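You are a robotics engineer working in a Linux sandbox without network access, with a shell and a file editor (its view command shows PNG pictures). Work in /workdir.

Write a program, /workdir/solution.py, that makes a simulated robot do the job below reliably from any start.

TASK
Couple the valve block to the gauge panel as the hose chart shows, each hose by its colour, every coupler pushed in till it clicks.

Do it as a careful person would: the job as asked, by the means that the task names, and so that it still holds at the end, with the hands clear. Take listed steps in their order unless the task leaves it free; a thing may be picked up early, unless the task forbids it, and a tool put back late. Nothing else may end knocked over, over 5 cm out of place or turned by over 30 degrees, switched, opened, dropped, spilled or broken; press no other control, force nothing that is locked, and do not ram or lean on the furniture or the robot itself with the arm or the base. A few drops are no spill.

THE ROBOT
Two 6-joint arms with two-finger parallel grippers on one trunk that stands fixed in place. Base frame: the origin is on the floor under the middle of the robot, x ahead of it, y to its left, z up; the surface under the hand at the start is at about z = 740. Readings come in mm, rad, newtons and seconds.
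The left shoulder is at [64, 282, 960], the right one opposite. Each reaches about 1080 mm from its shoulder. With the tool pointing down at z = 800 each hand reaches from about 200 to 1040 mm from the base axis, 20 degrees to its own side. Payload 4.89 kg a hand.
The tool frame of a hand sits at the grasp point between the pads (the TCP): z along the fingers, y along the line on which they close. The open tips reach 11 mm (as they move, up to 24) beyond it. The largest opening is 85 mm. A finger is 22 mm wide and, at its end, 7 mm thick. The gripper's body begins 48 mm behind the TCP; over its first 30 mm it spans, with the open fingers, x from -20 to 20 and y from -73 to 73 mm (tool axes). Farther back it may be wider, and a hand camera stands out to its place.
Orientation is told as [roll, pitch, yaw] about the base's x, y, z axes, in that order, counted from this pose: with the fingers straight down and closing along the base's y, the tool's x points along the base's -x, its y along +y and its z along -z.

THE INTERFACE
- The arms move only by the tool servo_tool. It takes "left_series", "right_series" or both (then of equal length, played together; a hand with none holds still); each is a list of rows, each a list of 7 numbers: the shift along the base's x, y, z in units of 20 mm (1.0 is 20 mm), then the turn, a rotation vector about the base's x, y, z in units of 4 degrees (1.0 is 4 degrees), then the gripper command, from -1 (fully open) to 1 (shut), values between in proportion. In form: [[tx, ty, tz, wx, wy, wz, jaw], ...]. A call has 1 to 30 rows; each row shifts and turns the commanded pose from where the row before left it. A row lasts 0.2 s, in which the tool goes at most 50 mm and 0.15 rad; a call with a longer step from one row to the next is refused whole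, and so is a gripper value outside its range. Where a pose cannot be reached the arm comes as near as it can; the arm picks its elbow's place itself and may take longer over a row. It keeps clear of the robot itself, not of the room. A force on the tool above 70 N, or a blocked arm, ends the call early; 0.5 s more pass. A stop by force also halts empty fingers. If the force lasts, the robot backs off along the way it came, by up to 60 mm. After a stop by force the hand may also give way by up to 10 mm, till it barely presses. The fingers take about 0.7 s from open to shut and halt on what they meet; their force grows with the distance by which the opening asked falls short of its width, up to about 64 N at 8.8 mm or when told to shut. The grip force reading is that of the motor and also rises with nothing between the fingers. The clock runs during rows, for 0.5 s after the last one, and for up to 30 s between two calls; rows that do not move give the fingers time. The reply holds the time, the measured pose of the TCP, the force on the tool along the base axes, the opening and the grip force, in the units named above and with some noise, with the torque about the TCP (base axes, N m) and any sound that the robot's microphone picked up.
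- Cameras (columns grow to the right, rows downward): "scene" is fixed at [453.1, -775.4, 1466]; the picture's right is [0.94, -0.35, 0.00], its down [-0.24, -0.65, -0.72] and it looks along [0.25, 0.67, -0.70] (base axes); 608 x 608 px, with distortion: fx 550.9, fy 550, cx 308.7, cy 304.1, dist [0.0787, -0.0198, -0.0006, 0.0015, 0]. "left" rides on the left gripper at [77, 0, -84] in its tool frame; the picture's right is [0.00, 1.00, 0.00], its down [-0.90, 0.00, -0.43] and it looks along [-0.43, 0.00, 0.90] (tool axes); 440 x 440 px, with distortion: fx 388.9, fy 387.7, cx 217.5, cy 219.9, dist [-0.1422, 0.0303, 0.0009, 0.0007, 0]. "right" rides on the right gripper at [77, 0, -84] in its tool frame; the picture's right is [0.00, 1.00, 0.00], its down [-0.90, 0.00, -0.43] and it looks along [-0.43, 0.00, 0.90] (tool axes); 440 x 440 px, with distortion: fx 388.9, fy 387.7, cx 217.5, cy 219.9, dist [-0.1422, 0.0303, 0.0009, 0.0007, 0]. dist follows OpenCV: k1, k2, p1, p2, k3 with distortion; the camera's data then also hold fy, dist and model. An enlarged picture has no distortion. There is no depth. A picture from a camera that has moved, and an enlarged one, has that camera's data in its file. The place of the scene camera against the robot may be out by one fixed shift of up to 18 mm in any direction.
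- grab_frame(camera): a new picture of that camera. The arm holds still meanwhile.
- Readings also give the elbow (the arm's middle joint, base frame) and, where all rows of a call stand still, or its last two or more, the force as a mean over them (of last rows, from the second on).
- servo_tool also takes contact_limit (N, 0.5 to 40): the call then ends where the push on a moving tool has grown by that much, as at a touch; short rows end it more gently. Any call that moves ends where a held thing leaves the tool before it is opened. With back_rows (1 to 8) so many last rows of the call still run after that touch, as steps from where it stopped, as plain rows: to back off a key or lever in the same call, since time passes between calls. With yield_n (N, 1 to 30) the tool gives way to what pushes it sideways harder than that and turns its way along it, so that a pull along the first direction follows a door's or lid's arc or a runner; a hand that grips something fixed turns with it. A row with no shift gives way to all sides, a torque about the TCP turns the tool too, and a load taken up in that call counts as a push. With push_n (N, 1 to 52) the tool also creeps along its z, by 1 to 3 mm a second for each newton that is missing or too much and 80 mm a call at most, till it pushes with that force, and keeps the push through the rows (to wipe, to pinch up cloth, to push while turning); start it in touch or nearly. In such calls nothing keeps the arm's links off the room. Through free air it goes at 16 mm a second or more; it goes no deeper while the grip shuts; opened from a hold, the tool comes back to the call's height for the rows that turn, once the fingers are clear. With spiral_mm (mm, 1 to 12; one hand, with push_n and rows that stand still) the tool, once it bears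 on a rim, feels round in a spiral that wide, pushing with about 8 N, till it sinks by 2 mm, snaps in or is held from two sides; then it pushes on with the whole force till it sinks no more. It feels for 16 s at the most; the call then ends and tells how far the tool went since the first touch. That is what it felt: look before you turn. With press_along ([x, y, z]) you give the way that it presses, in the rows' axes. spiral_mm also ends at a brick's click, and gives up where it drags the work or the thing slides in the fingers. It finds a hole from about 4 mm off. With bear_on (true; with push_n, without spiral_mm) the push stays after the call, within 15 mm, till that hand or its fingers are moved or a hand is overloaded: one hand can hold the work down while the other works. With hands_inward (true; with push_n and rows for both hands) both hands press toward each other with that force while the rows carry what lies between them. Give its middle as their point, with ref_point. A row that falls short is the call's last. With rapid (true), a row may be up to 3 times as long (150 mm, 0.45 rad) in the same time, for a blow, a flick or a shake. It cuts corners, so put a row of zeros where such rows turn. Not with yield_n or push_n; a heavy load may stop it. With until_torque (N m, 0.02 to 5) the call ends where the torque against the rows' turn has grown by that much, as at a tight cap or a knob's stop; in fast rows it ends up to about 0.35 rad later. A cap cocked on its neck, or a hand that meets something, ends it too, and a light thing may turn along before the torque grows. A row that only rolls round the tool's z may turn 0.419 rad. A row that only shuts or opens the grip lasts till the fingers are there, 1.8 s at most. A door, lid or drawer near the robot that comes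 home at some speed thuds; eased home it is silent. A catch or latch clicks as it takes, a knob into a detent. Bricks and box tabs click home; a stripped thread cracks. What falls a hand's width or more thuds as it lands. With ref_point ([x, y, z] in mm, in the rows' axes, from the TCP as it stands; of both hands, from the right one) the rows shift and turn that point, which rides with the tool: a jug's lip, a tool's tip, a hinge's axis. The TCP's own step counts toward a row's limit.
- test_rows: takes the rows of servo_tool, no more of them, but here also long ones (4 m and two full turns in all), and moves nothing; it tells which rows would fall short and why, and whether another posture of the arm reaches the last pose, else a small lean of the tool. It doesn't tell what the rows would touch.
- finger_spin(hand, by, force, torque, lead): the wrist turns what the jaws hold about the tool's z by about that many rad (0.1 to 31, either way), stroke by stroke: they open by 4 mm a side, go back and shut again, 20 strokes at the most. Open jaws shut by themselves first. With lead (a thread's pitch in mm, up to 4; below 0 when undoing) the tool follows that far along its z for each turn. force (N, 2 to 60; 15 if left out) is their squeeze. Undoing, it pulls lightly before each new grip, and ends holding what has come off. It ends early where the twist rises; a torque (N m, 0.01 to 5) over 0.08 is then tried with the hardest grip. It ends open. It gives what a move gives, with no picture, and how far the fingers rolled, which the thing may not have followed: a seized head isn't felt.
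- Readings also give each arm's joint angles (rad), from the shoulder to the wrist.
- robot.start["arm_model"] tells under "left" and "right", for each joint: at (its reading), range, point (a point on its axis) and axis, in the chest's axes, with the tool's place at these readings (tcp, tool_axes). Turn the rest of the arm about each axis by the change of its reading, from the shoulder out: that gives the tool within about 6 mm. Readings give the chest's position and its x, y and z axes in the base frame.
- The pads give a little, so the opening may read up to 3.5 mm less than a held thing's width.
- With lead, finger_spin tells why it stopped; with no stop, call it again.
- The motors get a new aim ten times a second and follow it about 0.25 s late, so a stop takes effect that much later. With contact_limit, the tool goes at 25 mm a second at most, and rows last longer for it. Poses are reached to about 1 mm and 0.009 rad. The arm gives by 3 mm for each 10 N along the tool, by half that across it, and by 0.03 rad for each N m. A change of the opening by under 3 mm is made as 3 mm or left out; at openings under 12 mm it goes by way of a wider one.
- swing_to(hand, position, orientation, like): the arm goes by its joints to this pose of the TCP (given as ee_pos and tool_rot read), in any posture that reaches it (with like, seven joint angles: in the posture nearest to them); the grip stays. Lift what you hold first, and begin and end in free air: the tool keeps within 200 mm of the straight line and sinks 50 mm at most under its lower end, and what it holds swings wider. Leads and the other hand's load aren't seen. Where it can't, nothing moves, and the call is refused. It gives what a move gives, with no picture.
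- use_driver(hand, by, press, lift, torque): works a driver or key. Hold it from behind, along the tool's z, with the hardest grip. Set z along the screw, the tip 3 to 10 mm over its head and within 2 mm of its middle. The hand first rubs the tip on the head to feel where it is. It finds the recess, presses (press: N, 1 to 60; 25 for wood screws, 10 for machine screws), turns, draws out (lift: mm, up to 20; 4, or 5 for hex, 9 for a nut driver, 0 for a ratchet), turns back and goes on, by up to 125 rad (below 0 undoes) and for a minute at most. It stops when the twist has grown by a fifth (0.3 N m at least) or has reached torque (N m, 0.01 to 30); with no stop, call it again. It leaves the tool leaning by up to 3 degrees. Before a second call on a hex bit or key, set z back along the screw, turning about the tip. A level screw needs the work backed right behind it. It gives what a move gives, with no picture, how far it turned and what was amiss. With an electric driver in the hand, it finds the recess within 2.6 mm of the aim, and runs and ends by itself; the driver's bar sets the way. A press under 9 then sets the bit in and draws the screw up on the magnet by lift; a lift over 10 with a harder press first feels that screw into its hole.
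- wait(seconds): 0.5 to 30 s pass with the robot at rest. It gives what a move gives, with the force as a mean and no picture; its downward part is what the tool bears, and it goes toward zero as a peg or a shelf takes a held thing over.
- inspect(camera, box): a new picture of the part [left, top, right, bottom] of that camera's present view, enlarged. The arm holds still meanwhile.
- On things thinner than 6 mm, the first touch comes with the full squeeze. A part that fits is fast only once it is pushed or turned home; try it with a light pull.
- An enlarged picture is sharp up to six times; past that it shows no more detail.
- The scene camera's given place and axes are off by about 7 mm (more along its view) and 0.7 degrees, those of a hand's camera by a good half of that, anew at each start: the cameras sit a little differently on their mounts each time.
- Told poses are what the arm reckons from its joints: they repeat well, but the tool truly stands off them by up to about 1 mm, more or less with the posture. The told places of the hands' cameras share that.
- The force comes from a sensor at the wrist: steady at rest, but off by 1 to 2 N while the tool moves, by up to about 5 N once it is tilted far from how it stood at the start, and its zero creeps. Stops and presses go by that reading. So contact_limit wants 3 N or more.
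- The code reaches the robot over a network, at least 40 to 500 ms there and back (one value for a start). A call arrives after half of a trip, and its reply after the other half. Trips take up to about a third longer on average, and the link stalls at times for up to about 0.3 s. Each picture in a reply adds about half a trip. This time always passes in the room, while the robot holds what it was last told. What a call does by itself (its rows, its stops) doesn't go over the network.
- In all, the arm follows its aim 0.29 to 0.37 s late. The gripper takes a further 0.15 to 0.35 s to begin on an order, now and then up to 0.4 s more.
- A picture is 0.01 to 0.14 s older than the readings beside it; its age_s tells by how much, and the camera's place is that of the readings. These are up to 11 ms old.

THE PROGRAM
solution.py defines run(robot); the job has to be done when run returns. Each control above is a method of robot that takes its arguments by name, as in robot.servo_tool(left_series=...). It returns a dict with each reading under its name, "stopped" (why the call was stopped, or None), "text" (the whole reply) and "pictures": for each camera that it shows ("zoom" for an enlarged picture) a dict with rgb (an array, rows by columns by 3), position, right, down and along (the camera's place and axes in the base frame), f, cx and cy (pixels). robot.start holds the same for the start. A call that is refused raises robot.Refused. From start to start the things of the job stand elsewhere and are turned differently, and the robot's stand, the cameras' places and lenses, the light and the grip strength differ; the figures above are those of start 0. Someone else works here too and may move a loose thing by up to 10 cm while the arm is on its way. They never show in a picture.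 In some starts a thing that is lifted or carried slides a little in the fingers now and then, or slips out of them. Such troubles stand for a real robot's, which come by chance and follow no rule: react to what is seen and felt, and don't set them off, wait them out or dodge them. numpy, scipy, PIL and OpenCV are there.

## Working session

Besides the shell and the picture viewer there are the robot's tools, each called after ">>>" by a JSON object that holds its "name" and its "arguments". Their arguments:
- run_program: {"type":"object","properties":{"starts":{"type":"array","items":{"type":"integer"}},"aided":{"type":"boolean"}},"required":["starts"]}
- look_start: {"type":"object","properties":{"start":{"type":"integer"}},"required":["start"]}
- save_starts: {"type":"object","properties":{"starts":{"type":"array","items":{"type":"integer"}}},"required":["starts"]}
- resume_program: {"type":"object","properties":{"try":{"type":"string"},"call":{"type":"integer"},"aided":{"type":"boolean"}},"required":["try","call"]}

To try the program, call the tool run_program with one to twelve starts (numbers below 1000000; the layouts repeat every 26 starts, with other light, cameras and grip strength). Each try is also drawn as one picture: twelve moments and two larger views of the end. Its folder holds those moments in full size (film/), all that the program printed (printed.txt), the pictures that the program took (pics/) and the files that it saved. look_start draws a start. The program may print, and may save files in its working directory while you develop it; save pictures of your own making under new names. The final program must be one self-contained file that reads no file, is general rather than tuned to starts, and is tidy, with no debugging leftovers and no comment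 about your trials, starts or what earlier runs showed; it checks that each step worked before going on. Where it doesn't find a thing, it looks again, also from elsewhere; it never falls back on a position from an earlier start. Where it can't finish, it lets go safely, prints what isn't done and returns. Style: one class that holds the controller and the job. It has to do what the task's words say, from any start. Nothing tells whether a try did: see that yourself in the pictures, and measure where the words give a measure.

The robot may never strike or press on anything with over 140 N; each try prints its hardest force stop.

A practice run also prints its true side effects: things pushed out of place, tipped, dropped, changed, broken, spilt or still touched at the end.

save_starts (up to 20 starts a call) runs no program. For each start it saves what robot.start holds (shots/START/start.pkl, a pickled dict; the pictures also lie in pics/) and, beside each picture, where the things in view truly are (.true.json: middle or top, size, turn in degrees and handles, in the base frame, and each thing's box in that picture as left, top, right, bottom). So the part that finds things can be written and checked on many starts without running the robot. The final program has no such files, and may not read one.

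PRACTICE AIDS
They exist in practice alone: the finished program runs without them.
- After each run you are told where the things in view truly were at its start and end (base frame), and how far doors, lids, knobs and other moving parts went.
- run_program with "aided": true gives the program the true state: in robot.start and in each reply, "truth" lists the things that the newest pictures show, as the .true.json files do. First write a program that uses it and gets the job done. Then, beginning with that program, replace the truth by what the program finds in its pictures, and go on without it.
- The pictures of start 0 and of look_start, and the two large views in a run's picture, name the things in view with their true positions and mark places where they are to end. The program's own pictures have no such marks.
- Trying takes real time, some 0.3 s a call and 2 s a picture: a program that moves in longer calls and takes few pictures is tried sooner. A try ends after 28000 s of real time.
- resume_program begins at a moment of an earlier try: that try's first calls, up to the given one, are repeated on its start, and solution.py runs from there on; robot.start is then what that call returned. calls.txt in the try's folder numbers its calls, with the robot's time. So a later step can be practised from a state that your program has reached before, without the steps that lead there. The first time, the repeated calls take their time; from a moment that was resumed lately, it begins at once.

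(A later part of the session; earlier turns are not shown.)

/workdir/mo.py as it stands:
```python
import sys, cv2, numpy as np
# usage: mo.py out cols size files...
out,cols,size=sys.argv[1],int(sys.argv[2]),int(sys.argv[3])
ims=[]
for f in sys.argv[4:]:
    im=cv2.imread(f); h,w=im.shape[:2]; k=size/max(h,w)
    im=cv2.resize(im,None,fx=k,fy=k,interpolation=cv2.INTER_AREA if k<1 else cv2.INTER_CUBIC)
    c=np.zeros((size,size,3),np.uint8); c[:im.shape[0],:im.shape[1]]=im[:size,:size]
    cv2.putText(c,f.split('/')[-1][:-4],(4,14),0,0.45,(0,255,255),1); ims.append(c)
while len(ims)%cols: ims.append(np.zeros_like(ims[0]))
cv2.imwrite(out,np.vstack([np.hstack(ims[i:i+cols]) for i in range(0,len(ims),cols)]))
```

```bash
        self.picture(hand)
        if abs(width - 2 * RADIUS) > 1.5:
            self.set_jaws(hand, AJAR)
            self.shift(hand, 40.0 * UP)
            raise Trouble(f"the grip on the {coupler['colour']} coupler was {width} mm wide")
        self.shift(hand, 40.0 * UP, speed=10.0)
        self.check_grip(hand)
        return nose

    def check_grip(self, hand):
        if abs(self.state[hand + "_width"] - 2 * RADIUS) > 2.0:
            raise Trouble("the coupler slipped out of the fingers")

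    def lay(self, hand, spot, lean):
        """Lay the held coupler on the bench, drawing its hose out behind it."""
        place, yaw, pitch = self.grasp_pose(spot, lean)
        behind = place - 70.0 * self.nose_axis(spot)
        self.travel(hand, behind + 110.0 * UP, yaw, pitch, speed=30.0, over=150.0)
        self.go(hand, place + 12.0 * UP, yaw, pitch, speed=20.0)
        self.go(hand, place, yaw, pitch, speed=3.0, contact_limit=5.0)
        self.set_jaws(hand, AJAR)
        self.shift(hand, 40.0 * UP)

    def heard_click(self):
        return any("snap" in sound or "click" in sound for sound in self.sounds)

    def plug(self, hand, nose, lean, port):
        """Set the held coupler into a port and push it in till it clicks."""
        yaw, pitch = self.plug_yaw(hand, port, lean), lean - 90.0
        axes = self.attitude(yaw, pitch)
        mouth = self.port_place(port, hand)
        place = mouth - axes @ nose
        self.travel(hand, place + 60.0 * UP, yaw, pitch, speed=30.0, over=200.0)
        self.go(hand, place + 5.0 * UP, yaw, pitch, speed=10.0, rest=1)
        self.check_grip(hand)
        self.go(hand, place + 4.0 * UP, yaw, pitch, rest=2)
        self.picture(hand)
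        self.sounds.clear()
        self.shift(hand, -26.0 * UP, speed=2.0, contact_limit=17.0)
        depth = mouth[2] - self.point(hand, nose)[2]
        print("   depth", round(depth, 1), np.round(self.point(hand, nose) - mouth, 1), self.sounds)
        if depth < 3.0 and not self.heard_click():
            self.play(hand, [self.row(hand)] * 3, push_n=18.0, spiral_mm=7.0, press_along=[0.0, 0.0, -1.0])
            print("   spiral", self.state["text"].split("\n")[-3:], np.round(self.point(hand, nose) - mouth, 1))
            self.shift(hand, 8.0 * UP)
        mouth[:2] = self.point(hand, nose)[:2]
        self.set_jaws(hand, AJAR - 2)
        if not self.heard_click():
            self.go(hand, mouth + (SLEEVE + 11.0) * UP - axes @ TOE, yaw, pitch, speed=6.0, rest=1)
            width = self.set_jaws(hand, 0.0)
            idle, pushed = self.force(hand), 0.0
            while not self.heard_click() and pushed < 45.0:
                step = min(14.0, (60.0 - (self.force(hand) - idle)[2]) / 2.5)
                if step < 1.0:
                    break
                self.shift(hand, -step * UP, speed=2.5)
                pushed += step
                print("   push", width, pushed, np.round(self.force(hand) - idle, 1), np.round(self.point(hand, TOE) - mouth, 1), self.sounds)
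            self.shift(hand, min(pushed, max((self.force(hand) - idle)[2], 0.0) / 2.1) * UP)
            self.set_jaws(hand, AJAR - 2)
        here = self.pose(hand)[0]
        self.go(hand, here - 40.0 * self.attitude(yaw, pitch - 15.0)[:, 2], yaw, pitch, speed=12.0)
        self.shift(hand, -70.0 * axes[:, 2], speed=20.0)
        if not self.heard_click():
            raise Trouble(f"no click at port {PORT_NAMES[port[0]][port[1]]}")

    # ------------------------------------------------------------------ the job

    def direct_way(self, coupler, port):
        """Hand and lean that take this coupler straight to the port, or None."""
        hands = sorted(HANDS, key=lambda hand: np.linalg.norm(coupler["middle"] - self.arms[hand]["base"]))
        for hand, lean in itertools.product(hands, (60, 55, 50, 45, 40, 35)):
            if self.can_grasp(hand, coupler, lean) and self.plug_yaw(hand, port, lean) is not None:
                return hand, lean
        return None

    def staging_way(self, coupler, port, plan, anchor):
        """Hand, lean and spot for laying the coupler where it can be taken to the port from."""
        options = []
        for x, y, yaw in itertools.product(range(-90, 91, 30), range(-480, 481, 40), range(-120, 121, 20)):
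            spot = {**coupler, "middle": self.to_base([x, y, RADIUS]), "yaw": float(yaw), "tilt": 0.0}
            if abs(y) < 220 or (anchor is not None and np.linalg.norm(spot["middle"] - anchor) > 340):
                continue
            area = np.mgrid[-40:110:4, -30:31:4].reshape(2, -1).T @ self.turn("z", yaw)[:2, :2].T + [x, y]
            cells = self.read_map(plan, area)
            clutter = np.mean((cells != -1) & (cells != COLOURS.index(coupler["colour"])))
            options.append((np.linalg.norm(spot["middle"] - coupler["middle"]) + 2 * abs(self.wrap(yaw - coupler["yaw"]))
                            + 3000 * clutter, len(options), spot))
        for _, _, spot in sorted(options):
            variants = [{**spot, "middle": spot["middle"] + [12, 0, 0], "yaw": spot["yaw"] + turn} for turn in (-12, 12)]
            for hand, lean in itertools.product(HANDS, (20, 0, 40)):
                if self.can_grasp(hand, coupler, lean) and self.can_grasp(hand, spot, lean):
                    ways = (self.direct_way(variant, port) for variant in variants)
                    if all(way and way[1] >= 50 for way in ways):
                        return hand, lean, spot
                    break
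        return None

    def couple(self, colour, side, port):
        plan = self.survey(side)
        couplers = self.find_couplers(plan, colour)
        print(colour, PORT_NAMES[port[0]][port[1]], [(np.round(c["middle"]), c["yaw"], round(c["score"], 2)) for c in couplers])
        if not couplers:
            raise Trouble(f"no loose {colour} coupler was found")
        couplers.sort(key=lambda c: (self.direct_way(c, port) is None, np.linalg.norm(c["middle"] - self.port_place(port))))
        coupler, _ = self.examine(side, couplers[0])
        print("  fit", coupler)
        way = self.direct_way(coupler, port)
        if way:
            print("  direct", way, self.plug_yaw(way[0], port, way[1]))
            nose = self.pick(way[0], coupler, way[1])
            self.plug(way[0], nose, way[1], port)
            self.plugged[port] = colour
            return
        anchors = [self.port_place(p) for p, c in self.plugged.items() if c == colour]
        way = self.staging_way(coupler, port, plan, anchors[0] if anchors else None)
        print("  stage", way)
        if not way:
            raise Trouble(f"the {colour} coupler cannot be taken")
        self.pick(way[0], coupler, way[1])
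        self.lay(way[0], way[2], way[1])

    def prepare(self):
        self.outline = self.hull_points(AJAR)
        self.find_rig()
        for hand in ("right", "left"):
            self.calibrate(hand)
E
cat > dev.py <<'E'


import pickle, time
class Dev(HoseJob):
    n=0
    def picture(self,*a,**k):
        v=super().picture(*a,**k)
        pickle.dump(({**v,'rgb':v['rgb'].astype(np.uint8)},dict(origin=self.origin,rig_axes=self.rig_axes,rig=self.rig,mount=self.mount,tint=self.tint,plugged=self.plugged),self.state.get('truth')),open(f'v{self.n:03d}.pkl','wb')); self.n+=1
        return v
    def play(self,hand,rows,**o):
        ok=super().play(hand,rows,**o)
        if not ok and 'as much as was asked' not in self.state['text']: print('  !!',self.state['time_s'],[l for l in self.state['text'].split('\n') if not l.startswith(('left_','right_','chest','time_s','left joints','right joints'))])
        return ok
def run(robot):
    np.set_printoptions(suppress=True,precision=2,linewidth=200)
    j=Dev(robot); t=time.time()
    j.prepare(); print(j.arms, j.rig, j.mount, j.tint, j.state['time_s'])
    j.look('right',j.to_base([400,0,130]),520,0,-25)
    for colour,side,ports in [('yellow','left',[(0,2),(1,4)]),('black','left',[(0,4),(1,5)]),('blue','left',[(1,0),(0,1)]),('orange','right',[(1,3),(0,5)]),('red','right',[(1,2),(0,0)]),('green','right',[(1,1),(0,3)])]:
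        for port in ports:
            for k in range(3):
                if port in j.plugged: break
                try: j.couple(colour,side,port)
                except Trouble as e: print('TROUBLE',e)
            print('t',j.state['time_s'],round(time.time()-t),j.n)
            j.look(side,j.to_base([70,0,50]),420,0,10); robot.grab_frame(camera='scene')
    j.park('left'); j.park('right'); robot.grab_frame(camera='scene')
E
cat > fake.py <<'E'
import pickle, numpy as np, sys
sys.path.insert(0,'/workdir')
import core
np.set_printoptions(suppress=True,precision=2,linewidth=200)
class R: pass
def job(start=0):
    r=R(); r.start=pickle.load(open(f'/workdir/shots/{start}/start.pkl','rb')); j=core.HoseJob(r); return j
def load(j,f):
    v,s,t=pickle.load(open(f,'rb')); v['rgb']=v['rgb'].astype(np.float32); j.__dict__.update(s); v['truth']=t; return v
E
python3 - <<'E'
from fake import *
import time
j=job(); print(j.arms); j.outline=j.hull_points(28); print(len(j.outline))
for h in core.HANDS: print(j.posture(h,*j.pose(h)), j.angles(h))
j.origin=np.array([698,-29,740.]); j.rig={h:np.r_[j.origin,0] for h in core.HANDS}
t=time.time()
for h in core.HANDS: print([[j.plug_yaw(h,(r,c),60) for c in range(6)] for r in (0,1)])
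print(time.time()-t)
E
cat core.py dev.py > solution.py; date
```

```text
{'left': {'base': array([ 60. , 420.2, 960.2]), 'offset': np.float64(-134.02176000000003), 'link': np.float64(99.97835815821486), 'tool': np.float64(242.0707842124919), 'span': np.float64(817.0640065065539)}, 'right': {'base': array([  60. , -419.8,  960.2]), 'offset': np.float64(134.02143999999998), 'link': np.float64(99.94527504158127), 'tool': np.float64(242.1400167038706), 'span': np.float64(816.9123505551674)}}
460
(np.float64(210.5379582245855), np.float64(1.8434748256562485), array([[ 677.6 ,  302.92, 1281.87],
       [ 577.66,  300.2 , 1281.86]])) (np.float64(-0.28647889756540756), np.float64(-4.853151004918642e-20))
(np.float64(271.9977733050398), np.float64(15.57195561923678), array([[ 541.1 , -146.6 , 1285.94],
       [ 444.82, -173.43, 1285.94]])) (np.float64(7.105427357601002e-15), np.float64(0.0))
[[0, 0, 0, 0, 0, 0], [0, 0, 0, 0, 0, 0]]
[[0, 0, 0, 0, 0, 0], [0, 0, 0, 0, 0, 0]]
0.1576066017150879
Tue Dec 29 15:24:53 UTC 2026
```

>>> {"name": "run_program", "arguments": {"starts": [0,12], "aided": true}}

```text
start 0: the program ran to its end; ended at 897 s after 477 calls; force stops 2, the hardest at 82 N; side effects: none; picture: runs/011_start0/film.png
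truly, at the start (base frame, mm): red test hose middle [862.0, -336.0, 743.0]; red coupler middle [711.0, -310.0, 748.0], turned -92.0 degrees; red coupler middle [710.0, -350.0, 748.0], turned -92.0 degrees; blue test hose middle [831.0, 292.0, 745.0]; blue coupler middle [730.0, 408.0, 748.0], turned -126.0 degrees; blue coupler middle [705.0, 377.0, 748.0], turned -132.0 degrees; yellow test hose middle [770.0, 177.0, 743.0]; yellow coupler middle [619.0, 203.0, 748.0], turned -92.0 degrees; yellow coupler middle [616.0, 163.0, 748.0], turned -92.0 degrees; green test hose middle [743.0, -470.0, 743.0]; green coupler middle [590.0, -459.0, 748.0], turned -86.0 degrees; green coupler middle [592.0, -499.0, 748.0], turned -86.0 degrees; black test hose middle [861.0, 318.0, 745.0]; black coupler middle [708.0, 322.0, 748.0], turned -86.0 degrees; black coupler middle [714.0, 284.0, 748.0], turned -90.0 degrees; orange test hose middle [740.0, -259.0, 743.0]
truly, at the end (base frame, mm): red test hose middle [780.0, 71.0, 905.0]; red coupler middle [836.0, -3.0, 804.0], turned -119.0 degrees; blue test hose middle [746.0, 227.0, 754.0]; yellow test hose middle [764.0, 72.0, 800.0]; yellow coupler middle [698.0, -7.0, 812.0], turned -90.0 degrees; yellow coupler middle [615.0, 154.0, 748.0], turned -110.0 degrees; green test hose middle [764.0, -58.0, 884.0]; green coupler middle [836.0, 51.0, 804.0], turned -140.0 degrees; green coupler middle [620.0, -31.0, 759.0], turned -111.0 degrees; black test hose middle [759.0, 87.0, 806.0]; black coupler middle [698.0, -99.0, 812.0], turned -90.0 degrees; orange test hose middle [788.0, -21.0, 900.0]; orange coupler middle [836.0, -57.0, 805.0], turned -142.0 degrees; orange coupler middle [698.0, -144.0, 812.0], turned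 -45.0 degrees; parts scale tare button middle [676.0, 790.0, 864.0], slid to -0.0 (shut 0.0, open 2.0)
truly, parts that move: parts scale tare button slides from 0 (shut) to 2 (open) mm: -0 at the start, -0 to -0 on the way, -0 at the end
h 8.1 [-0.1 -0.6 -8.1] []
   push 9.2 14.0 [-2.2 -3.1 18.9] [ 0.1  0.5 36.9] []
   push 9.2 28.0 [-3.7 -5.8 30.5] [ 0.5 -0.2 28.8] ['snap']
t 670.9 682 134
red P [(array([ 720., -315.,  749.]), np.float64(52.59169578173305), np.float64(1.3))]
  fit {'colour': 'red', 'middle': array([ 721.55, -315.46,  747.11]), 'tilt': 0.0, 'yaw': np.float64(52.644931918710284), 'score': np.float64(1.3), 'swell': np.float64(-0.034077390717319606), 'fit': np.float64(0.9771482974647245)}
  direct ('right', 55) 0
   depth 7.5 [ 1.1 -0.2 -7.5] []
   push 9.2 14.0 [-1.2 -2.4 23.4] [ 0.5  0.5 38.8] []
   push 9.2 28.0 [-2.7 -3.5 29.7] [ 0.9  0.3 28.2] ['snap']
t 732.2 766 144
green 2 [(array([ 588., -460.,  749.]), np.float64(0.09169578173302284), np.float64(1.3)), (array([ 590., -500.,  749.]), np.float64(7.591695781733023), np.float64(1.27))]
  fit {'colour': 'green', 'middle': array([ 588.67, -459.25,  747.75]), 'tilt': 0.0, 'yaw': np.float64(3.692198166344184), 'score': np.float64(1.3), 'swell': np.float64(-0.5023095189011298), 'fit': np.float64(0.9500262169812215)}
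  direct ('right', 60) -50
   depth 6.4 [-0.5 -0.6 -6.4] []
   push 9.2 14.0 [-1.1 -0.6 20.5] [-0.5  1.3 37.6] []
   push 9.2 28.0 [-5.1 -1.8 27.8] [-0.2  1.1 28.2] ['snap']
t 794.1 898 154
green B [(array([ 728., -275.,  749.]), np.float64(60.09169578173305), np.float64(1.3))]
  fit {'colour': 'green', 'middle': array([ 727.74, -276.84,  750.45]), 'tilt': 0.0, 'yaw': np.float64(61.48851446994183), 'score': np.float64(1.3), 'swell': np.float64(-0.44936751712221223), 'fit': np.float64(0.9572135933852353)}
  direct ('right', 50) 0
   depth 1.5 [ 0.7  0.2 -1.5] []
  !! 847.6 ['the right tool went since the first touch: [-4.9, -0.7, -5.6]', 'stops so far: 2, the hardest at 82 N', 'stopped in row 3 (right hand): it sank and bears again, or is held from two sides; the commanded pose is now the measured one']
   spiral ['chest axes: [[1.0, 0.0, 0.0], [0.0, 1.0, 0.0], [0.0, 0.0, 1.0]]', 'stops so far: 2, the hardest at 82 N', 'stopped in row 3 (right hand): it sank and bears again, or is held from two sides; the commanded pose is now the measured one'] [-3.6 -0.3 -6.8]
   push 0.8 14.0 [0.1 0.6 1.1] [-0.1  0.2 26.3] []
   push 0.8 28.0 [ 1.1 -0.1  3.8] [ 0.2  0.2 13. ] []
   push 0.8 42.0 [-0.4  0.3 20.1] [0.1 0.7 8.2] []
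   push 0.8 56.0 [-4.8  0.3 37.4] [-0.3  1.8  2.8] []
TROUBLE no click at port B
green B []
TROUBLE no loose green coupler was found
green B []
TROUBLE no loose green coupler was found
t 885.2 1050 168

start 12: the program ran to its end; ended at 1091 s after 633 calls; force stops 0; side effects: none; picture: runs/011_start12/film.png
truly, at the start (base frame, mm): red test hose middle [823.0, -417.0, 743.0]; red coupler middle [674.0, -382.0, 748.0], turned -95.0 degrees; red coupler middle [670.0, -422.0, 748.0], turned -95.0 degrees; blue test hose middle [891.0, 343.0, 743.0]; blue coupler middle [742.0, 380.0, 748.0], turned -96.0 degrees; blue coupler middle [738.0, 341.0, 748.0], turned -96.0 degrees; yellow test hose middle [918.0, 184.0, 744.0]; yellow coupler middle [766.0, 181.0, 748.0], turned -83.0 degrees; yellow coupler middle [770.0, 141.0, 748.0], turned -82.0 degrees; green test hose middle [913.0, -540.0, 743.0]; green coupler middle [788.0, -452.0, 748.0], turned -118.0 degrees; green coupler middle [769.0, -487.0, 748.0], turned -118.0 degrees; black test hose middle [888.0, 245.0, 745.0]; black coupler middle [740.0, 283.0, 748.0], turned -100.0 degrees; black coupler middle [736.0, 251.0, 748.0], turned -98.0 degrees; orange test hose middle [896.0, -310.0, 743.0]
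truly, at the end (base frame, mm): red test hose middle [922.0, -163.0, 835.0]; red coupler middle [887.0, -53.0, 804.0], turned -86.0 degrees; red coupler middle [771.0, -121.0, 790.0], turned -101.0 degrees; blue test hose middle [958.0, 133.0, 833.0]; blue coupler middle [886.0, 55.0, 810.0], turned -100.0 degrees; blue coupler middle [849.0, 47.0, 785.0], turned -57.0 degrees; yellow test hose middle [824.0, 0.0, 784.0]; yellow coupler middle [715.0, -82.0, 792.0], turned -87.0 degrees; yellow coupler middle [717.0, -103.0, 790.0], turned -55.0 degrees; green test hose middle [881.0, -108.0, 908.0]; green coupler middle [886.0, 1.0, 804.0], turned -91.0 degrees; green coupler middle [750.0, -103.0, 818.0], turned -89.0 degrees; black test hose middle [800.0, 168.0, 758.0]; black coupler middle [733.0, 298.0, 748.0], turned -151.0 degrees; black coupler middle [702.0, 289.0, 748.0], turned -145.0 degrees; orange test hose middle [888.0, -203.0, 842.0]
p.float64(0.058287870670824304), np.float64(1.27))]
TROUBLE the red coupler is no longer where it was seen
red P [(array([775., -98., 750.]), np.float64(0.058287870670824304), np.float64(1.3)), (array([ 827., -104.,  750.]), np.float64(172.55828787067082), np.float64(0.85))]
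TROUBLE the red coupler is no longer where it was seen
red P [(array([775., -98., 750.]), np.float64(0.058287870670824304), np.float64(1.27))]
TROUBLE the red coupler is no longer where it was seen
t 917.2 1048 185
green 2 [(array([ 768., -486.,  750.]), np.float64(-29.941712129329176), np.float64(1.3)), (array([ 786., -452.,  750.]), np.float64(-29.941712129329176), np.float64(1.3))]
  fit {'colour': 'green', 'middle': array([ 768.49, -486.08,  750.19]), 'tilt': 0.0, 'yaw': np.float64(-27.368305841613477), 'score': np.float64(1.3), 'swell': np.float64(-0.5113039194673288), 'fit': np.float64(0.9511057871094609)}
  stage ('right', 20, {'colour': 'green', 'middle': array([ 719.03, -480.02,  749.61]), 'tilt': 0.0, 'yaw': -40.0, 'score': np.float64(1.3), 'swell': np.float64(-0.5113039194673288), 'fit': np.float64(0.9511057871094609)})
green 2 [(array([ 718., -480.,  750.]), np.float64(-37.441712129329176), np.float64(1.3)), (array([ 786., -450.,  750.]), np.float64(-37.441712129329176), np.float64(1.27))]
  fit {'colour': 'green', 'middle': array([ 786.62, -449.68,  748.7 ]), 'tilt': 0.0, 'yaw': np.float64(-38.37769367201713), 'score': np.float64(1.3), 'swell': np.float64(-0.4769957082076854), 'fit': np.float64(0.954021373099295)}
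  direct ('right', 45) 0
   depth 8.5 [ 0.4 -0.7 -8.5] []
   push 9.2 14.0 [-0.3 -0.3 19.4] [ 1.5 -0.2 37.9] []
   push 9.2 28.0 [-3.3 -2.8 31. ] [ 1.9  0.1 31.4] ['snap']
t 1007.2 1150 203
green B [(array([ 794., -336.,  750.]), np.float64(52.558287870670824), np.float64(1.27))]
  fit {'colour': 'green', 'middle': array([ 794.03, -335.52,  753.11]), 'tilt': np.float64(-9.328984211443167), 'yaw': np.float64(54.392245362881766), 'score': np.float64(1.2142857142857142), 'swell': np.float64(-0.5250489423705713), 'fit': np.float64(0.9392866543631888)}
  direct ('right', 60) 0
   depth 9.4 [-0.5 -0.6 -9.4] []
   push 9.2 14.0 [-0.7  0.  24. ] [ 1.6  0.6 38.4] []
   push 9.2 28.0 [-3.1 -2.4 42. ] [ 2.4  0.5 33.8] []
   push 9.2 35.2 [-4.7 -3.6 55. ] [ 2.4  0.4 33.6] []
   push 9.2 37.2 [-5.2 -3.7 58.8] [ 2.4  0.4 33.5] []
TROUBLE no click at port B
green B []
TROUBLE no loose green coupler was found
green B []
TROUBLE no loose green coupler was found
t 1079.4 1232 217
```

```bash
cd /workdir; ls -d runs/* | tail -2
```

```text
runs/011_start0
runs/011_start12
```

```bash
cd /workdir; cat > pr.sh <<'E'
#!/bin/bash
sed -e 's/np.float64(\([-0-9]*\.[0-9]\{0,2\}\)[0-9e-]*)/\1/g' -e "s/array(//g; s/'colour': //; s/'//g" $1/printed.txt | cut -c1-${2:-190}
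E
chmod +x pr.sh; ./pr.sh runs/011_start0 | head -100; python3 mo.py v/a.png 4 450 $(ls runs/011_start0/pics/*scene.png | tail -n +2 | head -12)
```

```text
{left: {base: [ 60. , 420.2, 960.2]), offset: -134.02, link: 99.97, tool: 242.07, span: 817.06}, right: {base: [  60. , -419.8,  960.2]), offset: 134.02, link: 99.94, tool: 242.14, span: 816
yellow A [([611., 162., 749.]), 0.09, 1.3), ([615., 204., 749.]), 0.09, 1.3), ([871., 159., 749.]), -164.90, 0.93)]
  fit {yellow, middle: [617.31, 204.55, 747.  ]), tilt: 0.0, yaw: -2.18, score: 1.3, swell: 0.15, fit: 0.99}
  direct (left, 55) 0
   depth 9.0 [ 0.9 -0.5 -9. ] []
   push 9.2 14.0 [ 0.1  1.8 23.2] [ 1.8 -0.  38.4] []
   push 9.2 28.0 [ 1.4  2.  30.4] [ 2.3  0.2 27.5] [snap]
t 121.0 107 23
yellow 5 [([607., 150., 749.]), -22.40, 1.3), ([709., 119., 749.]), 165.09, 0.88), ([753.,  93., 749.]), 150.09, 0.87)]
TROUBLE the yellow coupler is no longer where it was seen
yellow 5 [([607., 150., 749.]), -22.40, 1.3), ([713., 119., 749.]), 172.59, 0.89), ([755.,  89., 749.]), 142.59, 0.86), ([729., 103., 749.]), 142.59, 0.77)]
TROUBLE the yellow coupler is no longer where it was seen
yellow 5 [([609., 148., 749.]), -22.40, 1.3), ([701., 121., 749.]), -29.90, 0.91), ([749.,  93., 749.]), 142.59, 0.87), ([725., 105., 749.]), 142.59, 0.72)]
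TROUBLE the yellow coupler is no longer where it was seen
t 163.7 140 33
black R [([705., 323., 749.]), 0.09, 1.3), ([711., 285., 749.]), 0.09, 1.3), ([803., 333., 749.]), 15.09, 0.87), ([667., 109., 749.]), 0.09, 0.85)]
  fit {black, middle: [712.26, 284.99, 745.19]), tilt: 0.0, yaw: -0.33, score: 1.3, swell: 0.34, fit: 0.90}
  direct (left, 50) 0
   depth 7.1 [ 2.1 -0.2 -7.1] []
   push 8.8 14.0 [ 0.6  1.5 21.4] [ 0.5  0.1 37.8] []
   push 8.8 28.0 [ 1.7  5.4 36.1] [ 1.3 -0.2 31.3] []
   push 8.8 37.56 [ 2.   5.8 45.6] [ 1.9 -0.2 27.4] [snap]
t 228.4 225 43
black 6 [([705., 333., 749.]), -74.90, 1.08), ([737., 239., 749.]), -67.40, 0.91), ([733., 287., 749.]), -89.90, 0.9), ([663., 109., 749.]), 30.09, 0.89), ([749., 211., 749.]), 112.59, 0.77)
  fit {black, middle: [743.12, 227.82, 748.97]), tilt: 9.18, yaw: 111.88, score: 1.03, swell: -1.09, fit: 0.47}
  direct (left, 50) 10
TROUBLE the grip on the black coupler was 5.2 mm wide
black 6 [([703., 331., 749.]), -67.40, 1.08), ([757., 205., 749.]), 112.59, 0.95), ([731., 287., 749.]), 75.09, 0.93), ([665., 109., 749.]), 30.09, 0.88), ([739., 249., 749.]), 97.59, 0.8)]
  fit {black, middle: [756.92, 207.9 , 739.4 ]), tilt: 0.0, yaw: 114.02, score: 0.99, swell: -0.97, fit: 0.58}
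  direct (left, 60) 10
TROUBLE the grip on the black coupler was 3.6 mm wide
black 6 [([703., 333., 749.]), -74.90, 1.07), ([735., 283., 749.]), -82.40, 0.91), ([757., 207., 749.]), 112.59, 0.89), ([737., 257., 749.]), 97.59, 0.8), ([661., 109., 749.]), -104.90, 0.76
TROUBLE the black coupler was not made out
t 319.3 332 66
blue 1 [([721., 327., 749.]), -89.90, 1.2), ([709., 373., 749.]), -82.40, 1.09), ([727., 371., 749.]), -104.90, 1.09), ([737., 231., 749.]), -52.40, 1.0), ([727., 259., 749.]), -67.40, 0.91)
  fit {blue, middle: [736.67, 230.33, 750.38]), tilt: 12.94, yaw: -69.19, score: 0.95, swell: -2.39, fit: 0.47}
  direct (left, 35) -10
TROUBLE the grip on the blue coupler was 4.3 mm wide
blue 1 [([719., 325., 749.]), -82.40, 1.19), ([709., 371., 749.]), -74.90, 1.12), ([729., 371., 749.]), -104.90, 1.12), ([727., 255., 749.]), 105.09, 0.92), ([961.,  53., 749.]), 75.09, 0.84
TROUBLE the blue coupler is no longer where it was seen
blue 1 [([719., 329., 749.]), -89.90, 1.2), ([709., 371., 749.]), -74.90, 1.12), ([729., 371., 749.]), -104.90, 1.12), ([727., 247., 749.]), -67.40, 0.92), ([961.,  55., 749.]), 37.59, 0.88)
  fit {blue, middle: [728.05, 245.91, 748.19]), tilt: -12.97, yaw: 108.38, score: 0.91, swell: -3.05, fit: 0.53}
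  direct (left, 60) 0
TROUBLE the grip on the blue coupler was 7.6 mm wide
t 411.3 428 86
blue T [([717., 325., 749.]), -82.40, 1.15), ([707., 373., 749.]), -82.40, 1.12), ([727., 371., 749.]), -104.90, 1.09), ([727., 243., 749.]), -52.40, 0.9), ([961.,  55., 749.]), 75.09, 0.87)
TROUBLE the blue coupler is no longer where it was seen
blue T [([717., 327., 749.]), -82.40, 1.13), ([707., 371., 749.]), -82.40, 1.09), ([727., 369., 749.]), -89.90, 1.09), ([727., 245., 749.]), 105.09, 0.93), ([971., 115., 749.]), 157.59, 0.86
  fit {blue, middle: [713.16, 232.61, 832.45]), tilt: 25.43, yaw: -68.07, score: 0.92, swell: -4.79, fit: 0.68}
  stage (left, 20, {blue, middle: [667.81, 250.52, 748.6 ]), tilt: 0.0, yaw: -60.0, score: 0.92, swell: -4.79, fit: 0.68})
TROUBLE the grip on the blue coupler was 0.0 mm wide
blue T [([717., 327., 749.]), -82.40, 1.13), ([707., 373., 749.]), -82.40, 1.09), ([727., 369., 749.]), -89.90, 1.09), ([727., 237., 749.]), -44.90, 0.89), ([961.,  53., 749.]), 45.09, 0.82)
TROUBLE the blue coupler was not made out
t 478.3 480 104
orange 4 [([ 584., -258.,  749.]), 0.09, 1.3), ([ 588., -298.,  749.]), 0.09, 1.3)]
  fit {orange, middle: [ 586.21, -256.92,  748.01]), tilt: 0.0, yaw: 6.66, score: 1.3, swell: 0.06, fit: 0.98}
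  direct (right, 60) -50
   depth 6.2 [-0.7 -0.4 -6.2] []
   push 9.2 14.0 [-1.8 -1.  22.3] [ 0.2  0.6 37.9] []
   push 9.2 28.0 [-3.7 -5.7 34.7] [ 0.9 -0.3 31.8] []
  !! 540.2 [heard: snap, stops so far: 1, the hardest at 70 N, stopped in row 5 (right hand): the force on the tool passed its limit at 70 N (the readings are from after the stop); the comma
   push 9.2 38.120000000000005 [-3.9  1.2  2.1] [ 0.5  0.1 27.8] [snap]
t 546.9 551 114
orange L [([ 598., -286.,  749.]), 22.59, 1.3), ([ 886., -223.,  749.]), 90.09, 0.87), ([ 886., -197.,  749.]), -89.90, 0.68)]
  fit {orange, middle: [ 600.57, -284.95,  748.17]), tilt: 0.0, yaw: 24.33, score: 1.3, swell: 0.04, fit: 0.97}
  direct (right, 60) 0
   depth 7.1 [-0.4 -0.2 -7.1] []
   push 9.2 14.0 [-1.8 -0.4 24.3] [ 1.1  0.7 38.3] []
   push 9.2 28.0 [-3.6 -2.7 37.3] [ 2.1  0.6 31.6] []
  !! 602.0 [heard: snap, stops so far: 2, the hardest at 82 N, stopped in row 4 (right hand): the force on the tool passed its limit at 82 N (the readings are from after the stop); the comma
   push 9.2 37.08 [-4.4 -1.8  2. ] [ 0.9  0.3 27.6] [snap]
t 608.5 613 124
red 3 [([ 708., -351.,  749.]), 0.09, 1.3), ([ 708., -309.,  749.]), 0.09, 1.3)]
  fit {red, middle: [ 710.05, -309.55,  746.99]), tilt: 0.0, yaw: -1.90, score: 1.3, swell: -0.07, fit: 0.97}
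  direct (right, 50) -30
   depth 8.1 [-0.1 -0.6 -8.1] []
   push 9.2 14.0 [-2.2 -3.1 18.9] [ 0.1  0.5 36.9] []
   push 9.2 28.0 [-3.7 -5.8 30.5] [ 0.5 -0.2 28.8] [snap]
t 670.9 682 134
red P [([ 720., -315.,  749.]), 52.59, 1.3)]
  fit {red, middle: [ 721.55, -315.46,  747.11]), tilt: 0.0, yaw: 52.64, score: 1.3, swell: -0.03, fit: 0.97}
  direct (right, 55) 0
   depth 7.5 [ 1.1 -0.2 -7.5] []
   push 9.2 14.0 [-1.2 -2.4 23.4] [ 0.5  0.5 38.8] []
   push 9.2 28.0 [-2.7 -3.5 29.7] [ 0.9  0.3 28.2] [snap]
t 732.2 766 144
green 2 [([ 588., -460.,  749.]), 0.09, 1.3), ([ 590., -500.,  749.]), 7.59, 1.27)]
  fit {green, middle: [ 588.67, -459.25,  747.75]), tilt: 0.0, yaw: 3.69, score: 1.3, swell: -0.50, fit: 0.95}
  direct (right, 60) -50
   depth 6.4 [-0.5 -0.6 -6.4] []
   push 9.2 14.0 [-1.1 -0.6 20.5] [-0.5  1.3 37.6] []
   push 9.2 28.0 [-5.1 -1.8 27.8] [-0.2  1.1 28.2] [snap]
t 794.1 898 154
green B [([ 728., -275.,  749.]), 60.09, 1.3)]
  fit {green, middle: [ 727.74, -276.84,  750.45]), tilt: 0.0, yaw: 61.48, score: 1.3, swell: -0.44, fit: 0.95}
  direct (right, 50) 0
   depth 1.5 [ 0.7  0.2 -1.5] []
  !! 847.6 [the right tool went since the first touch: [-4.9, -0.7, -5.6], stops so far: 2, the hardest at 82 N, stopped in row 3 (right hand): it sank and bears again, or is held from two s
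   spiral [chest axes: [[1.0, 0.0, 0.0], [0.0, 1.0, 0.0], [0.0, 0.0, 1.0]], stops so far: 2, the hardest at 82 N, stopped in row 3 (right hand): it sank and bears again, or is held from two 
   push 0.8 14.0 [0.1 0.6 1.1] [-0.1  0.2 26.3] []
```

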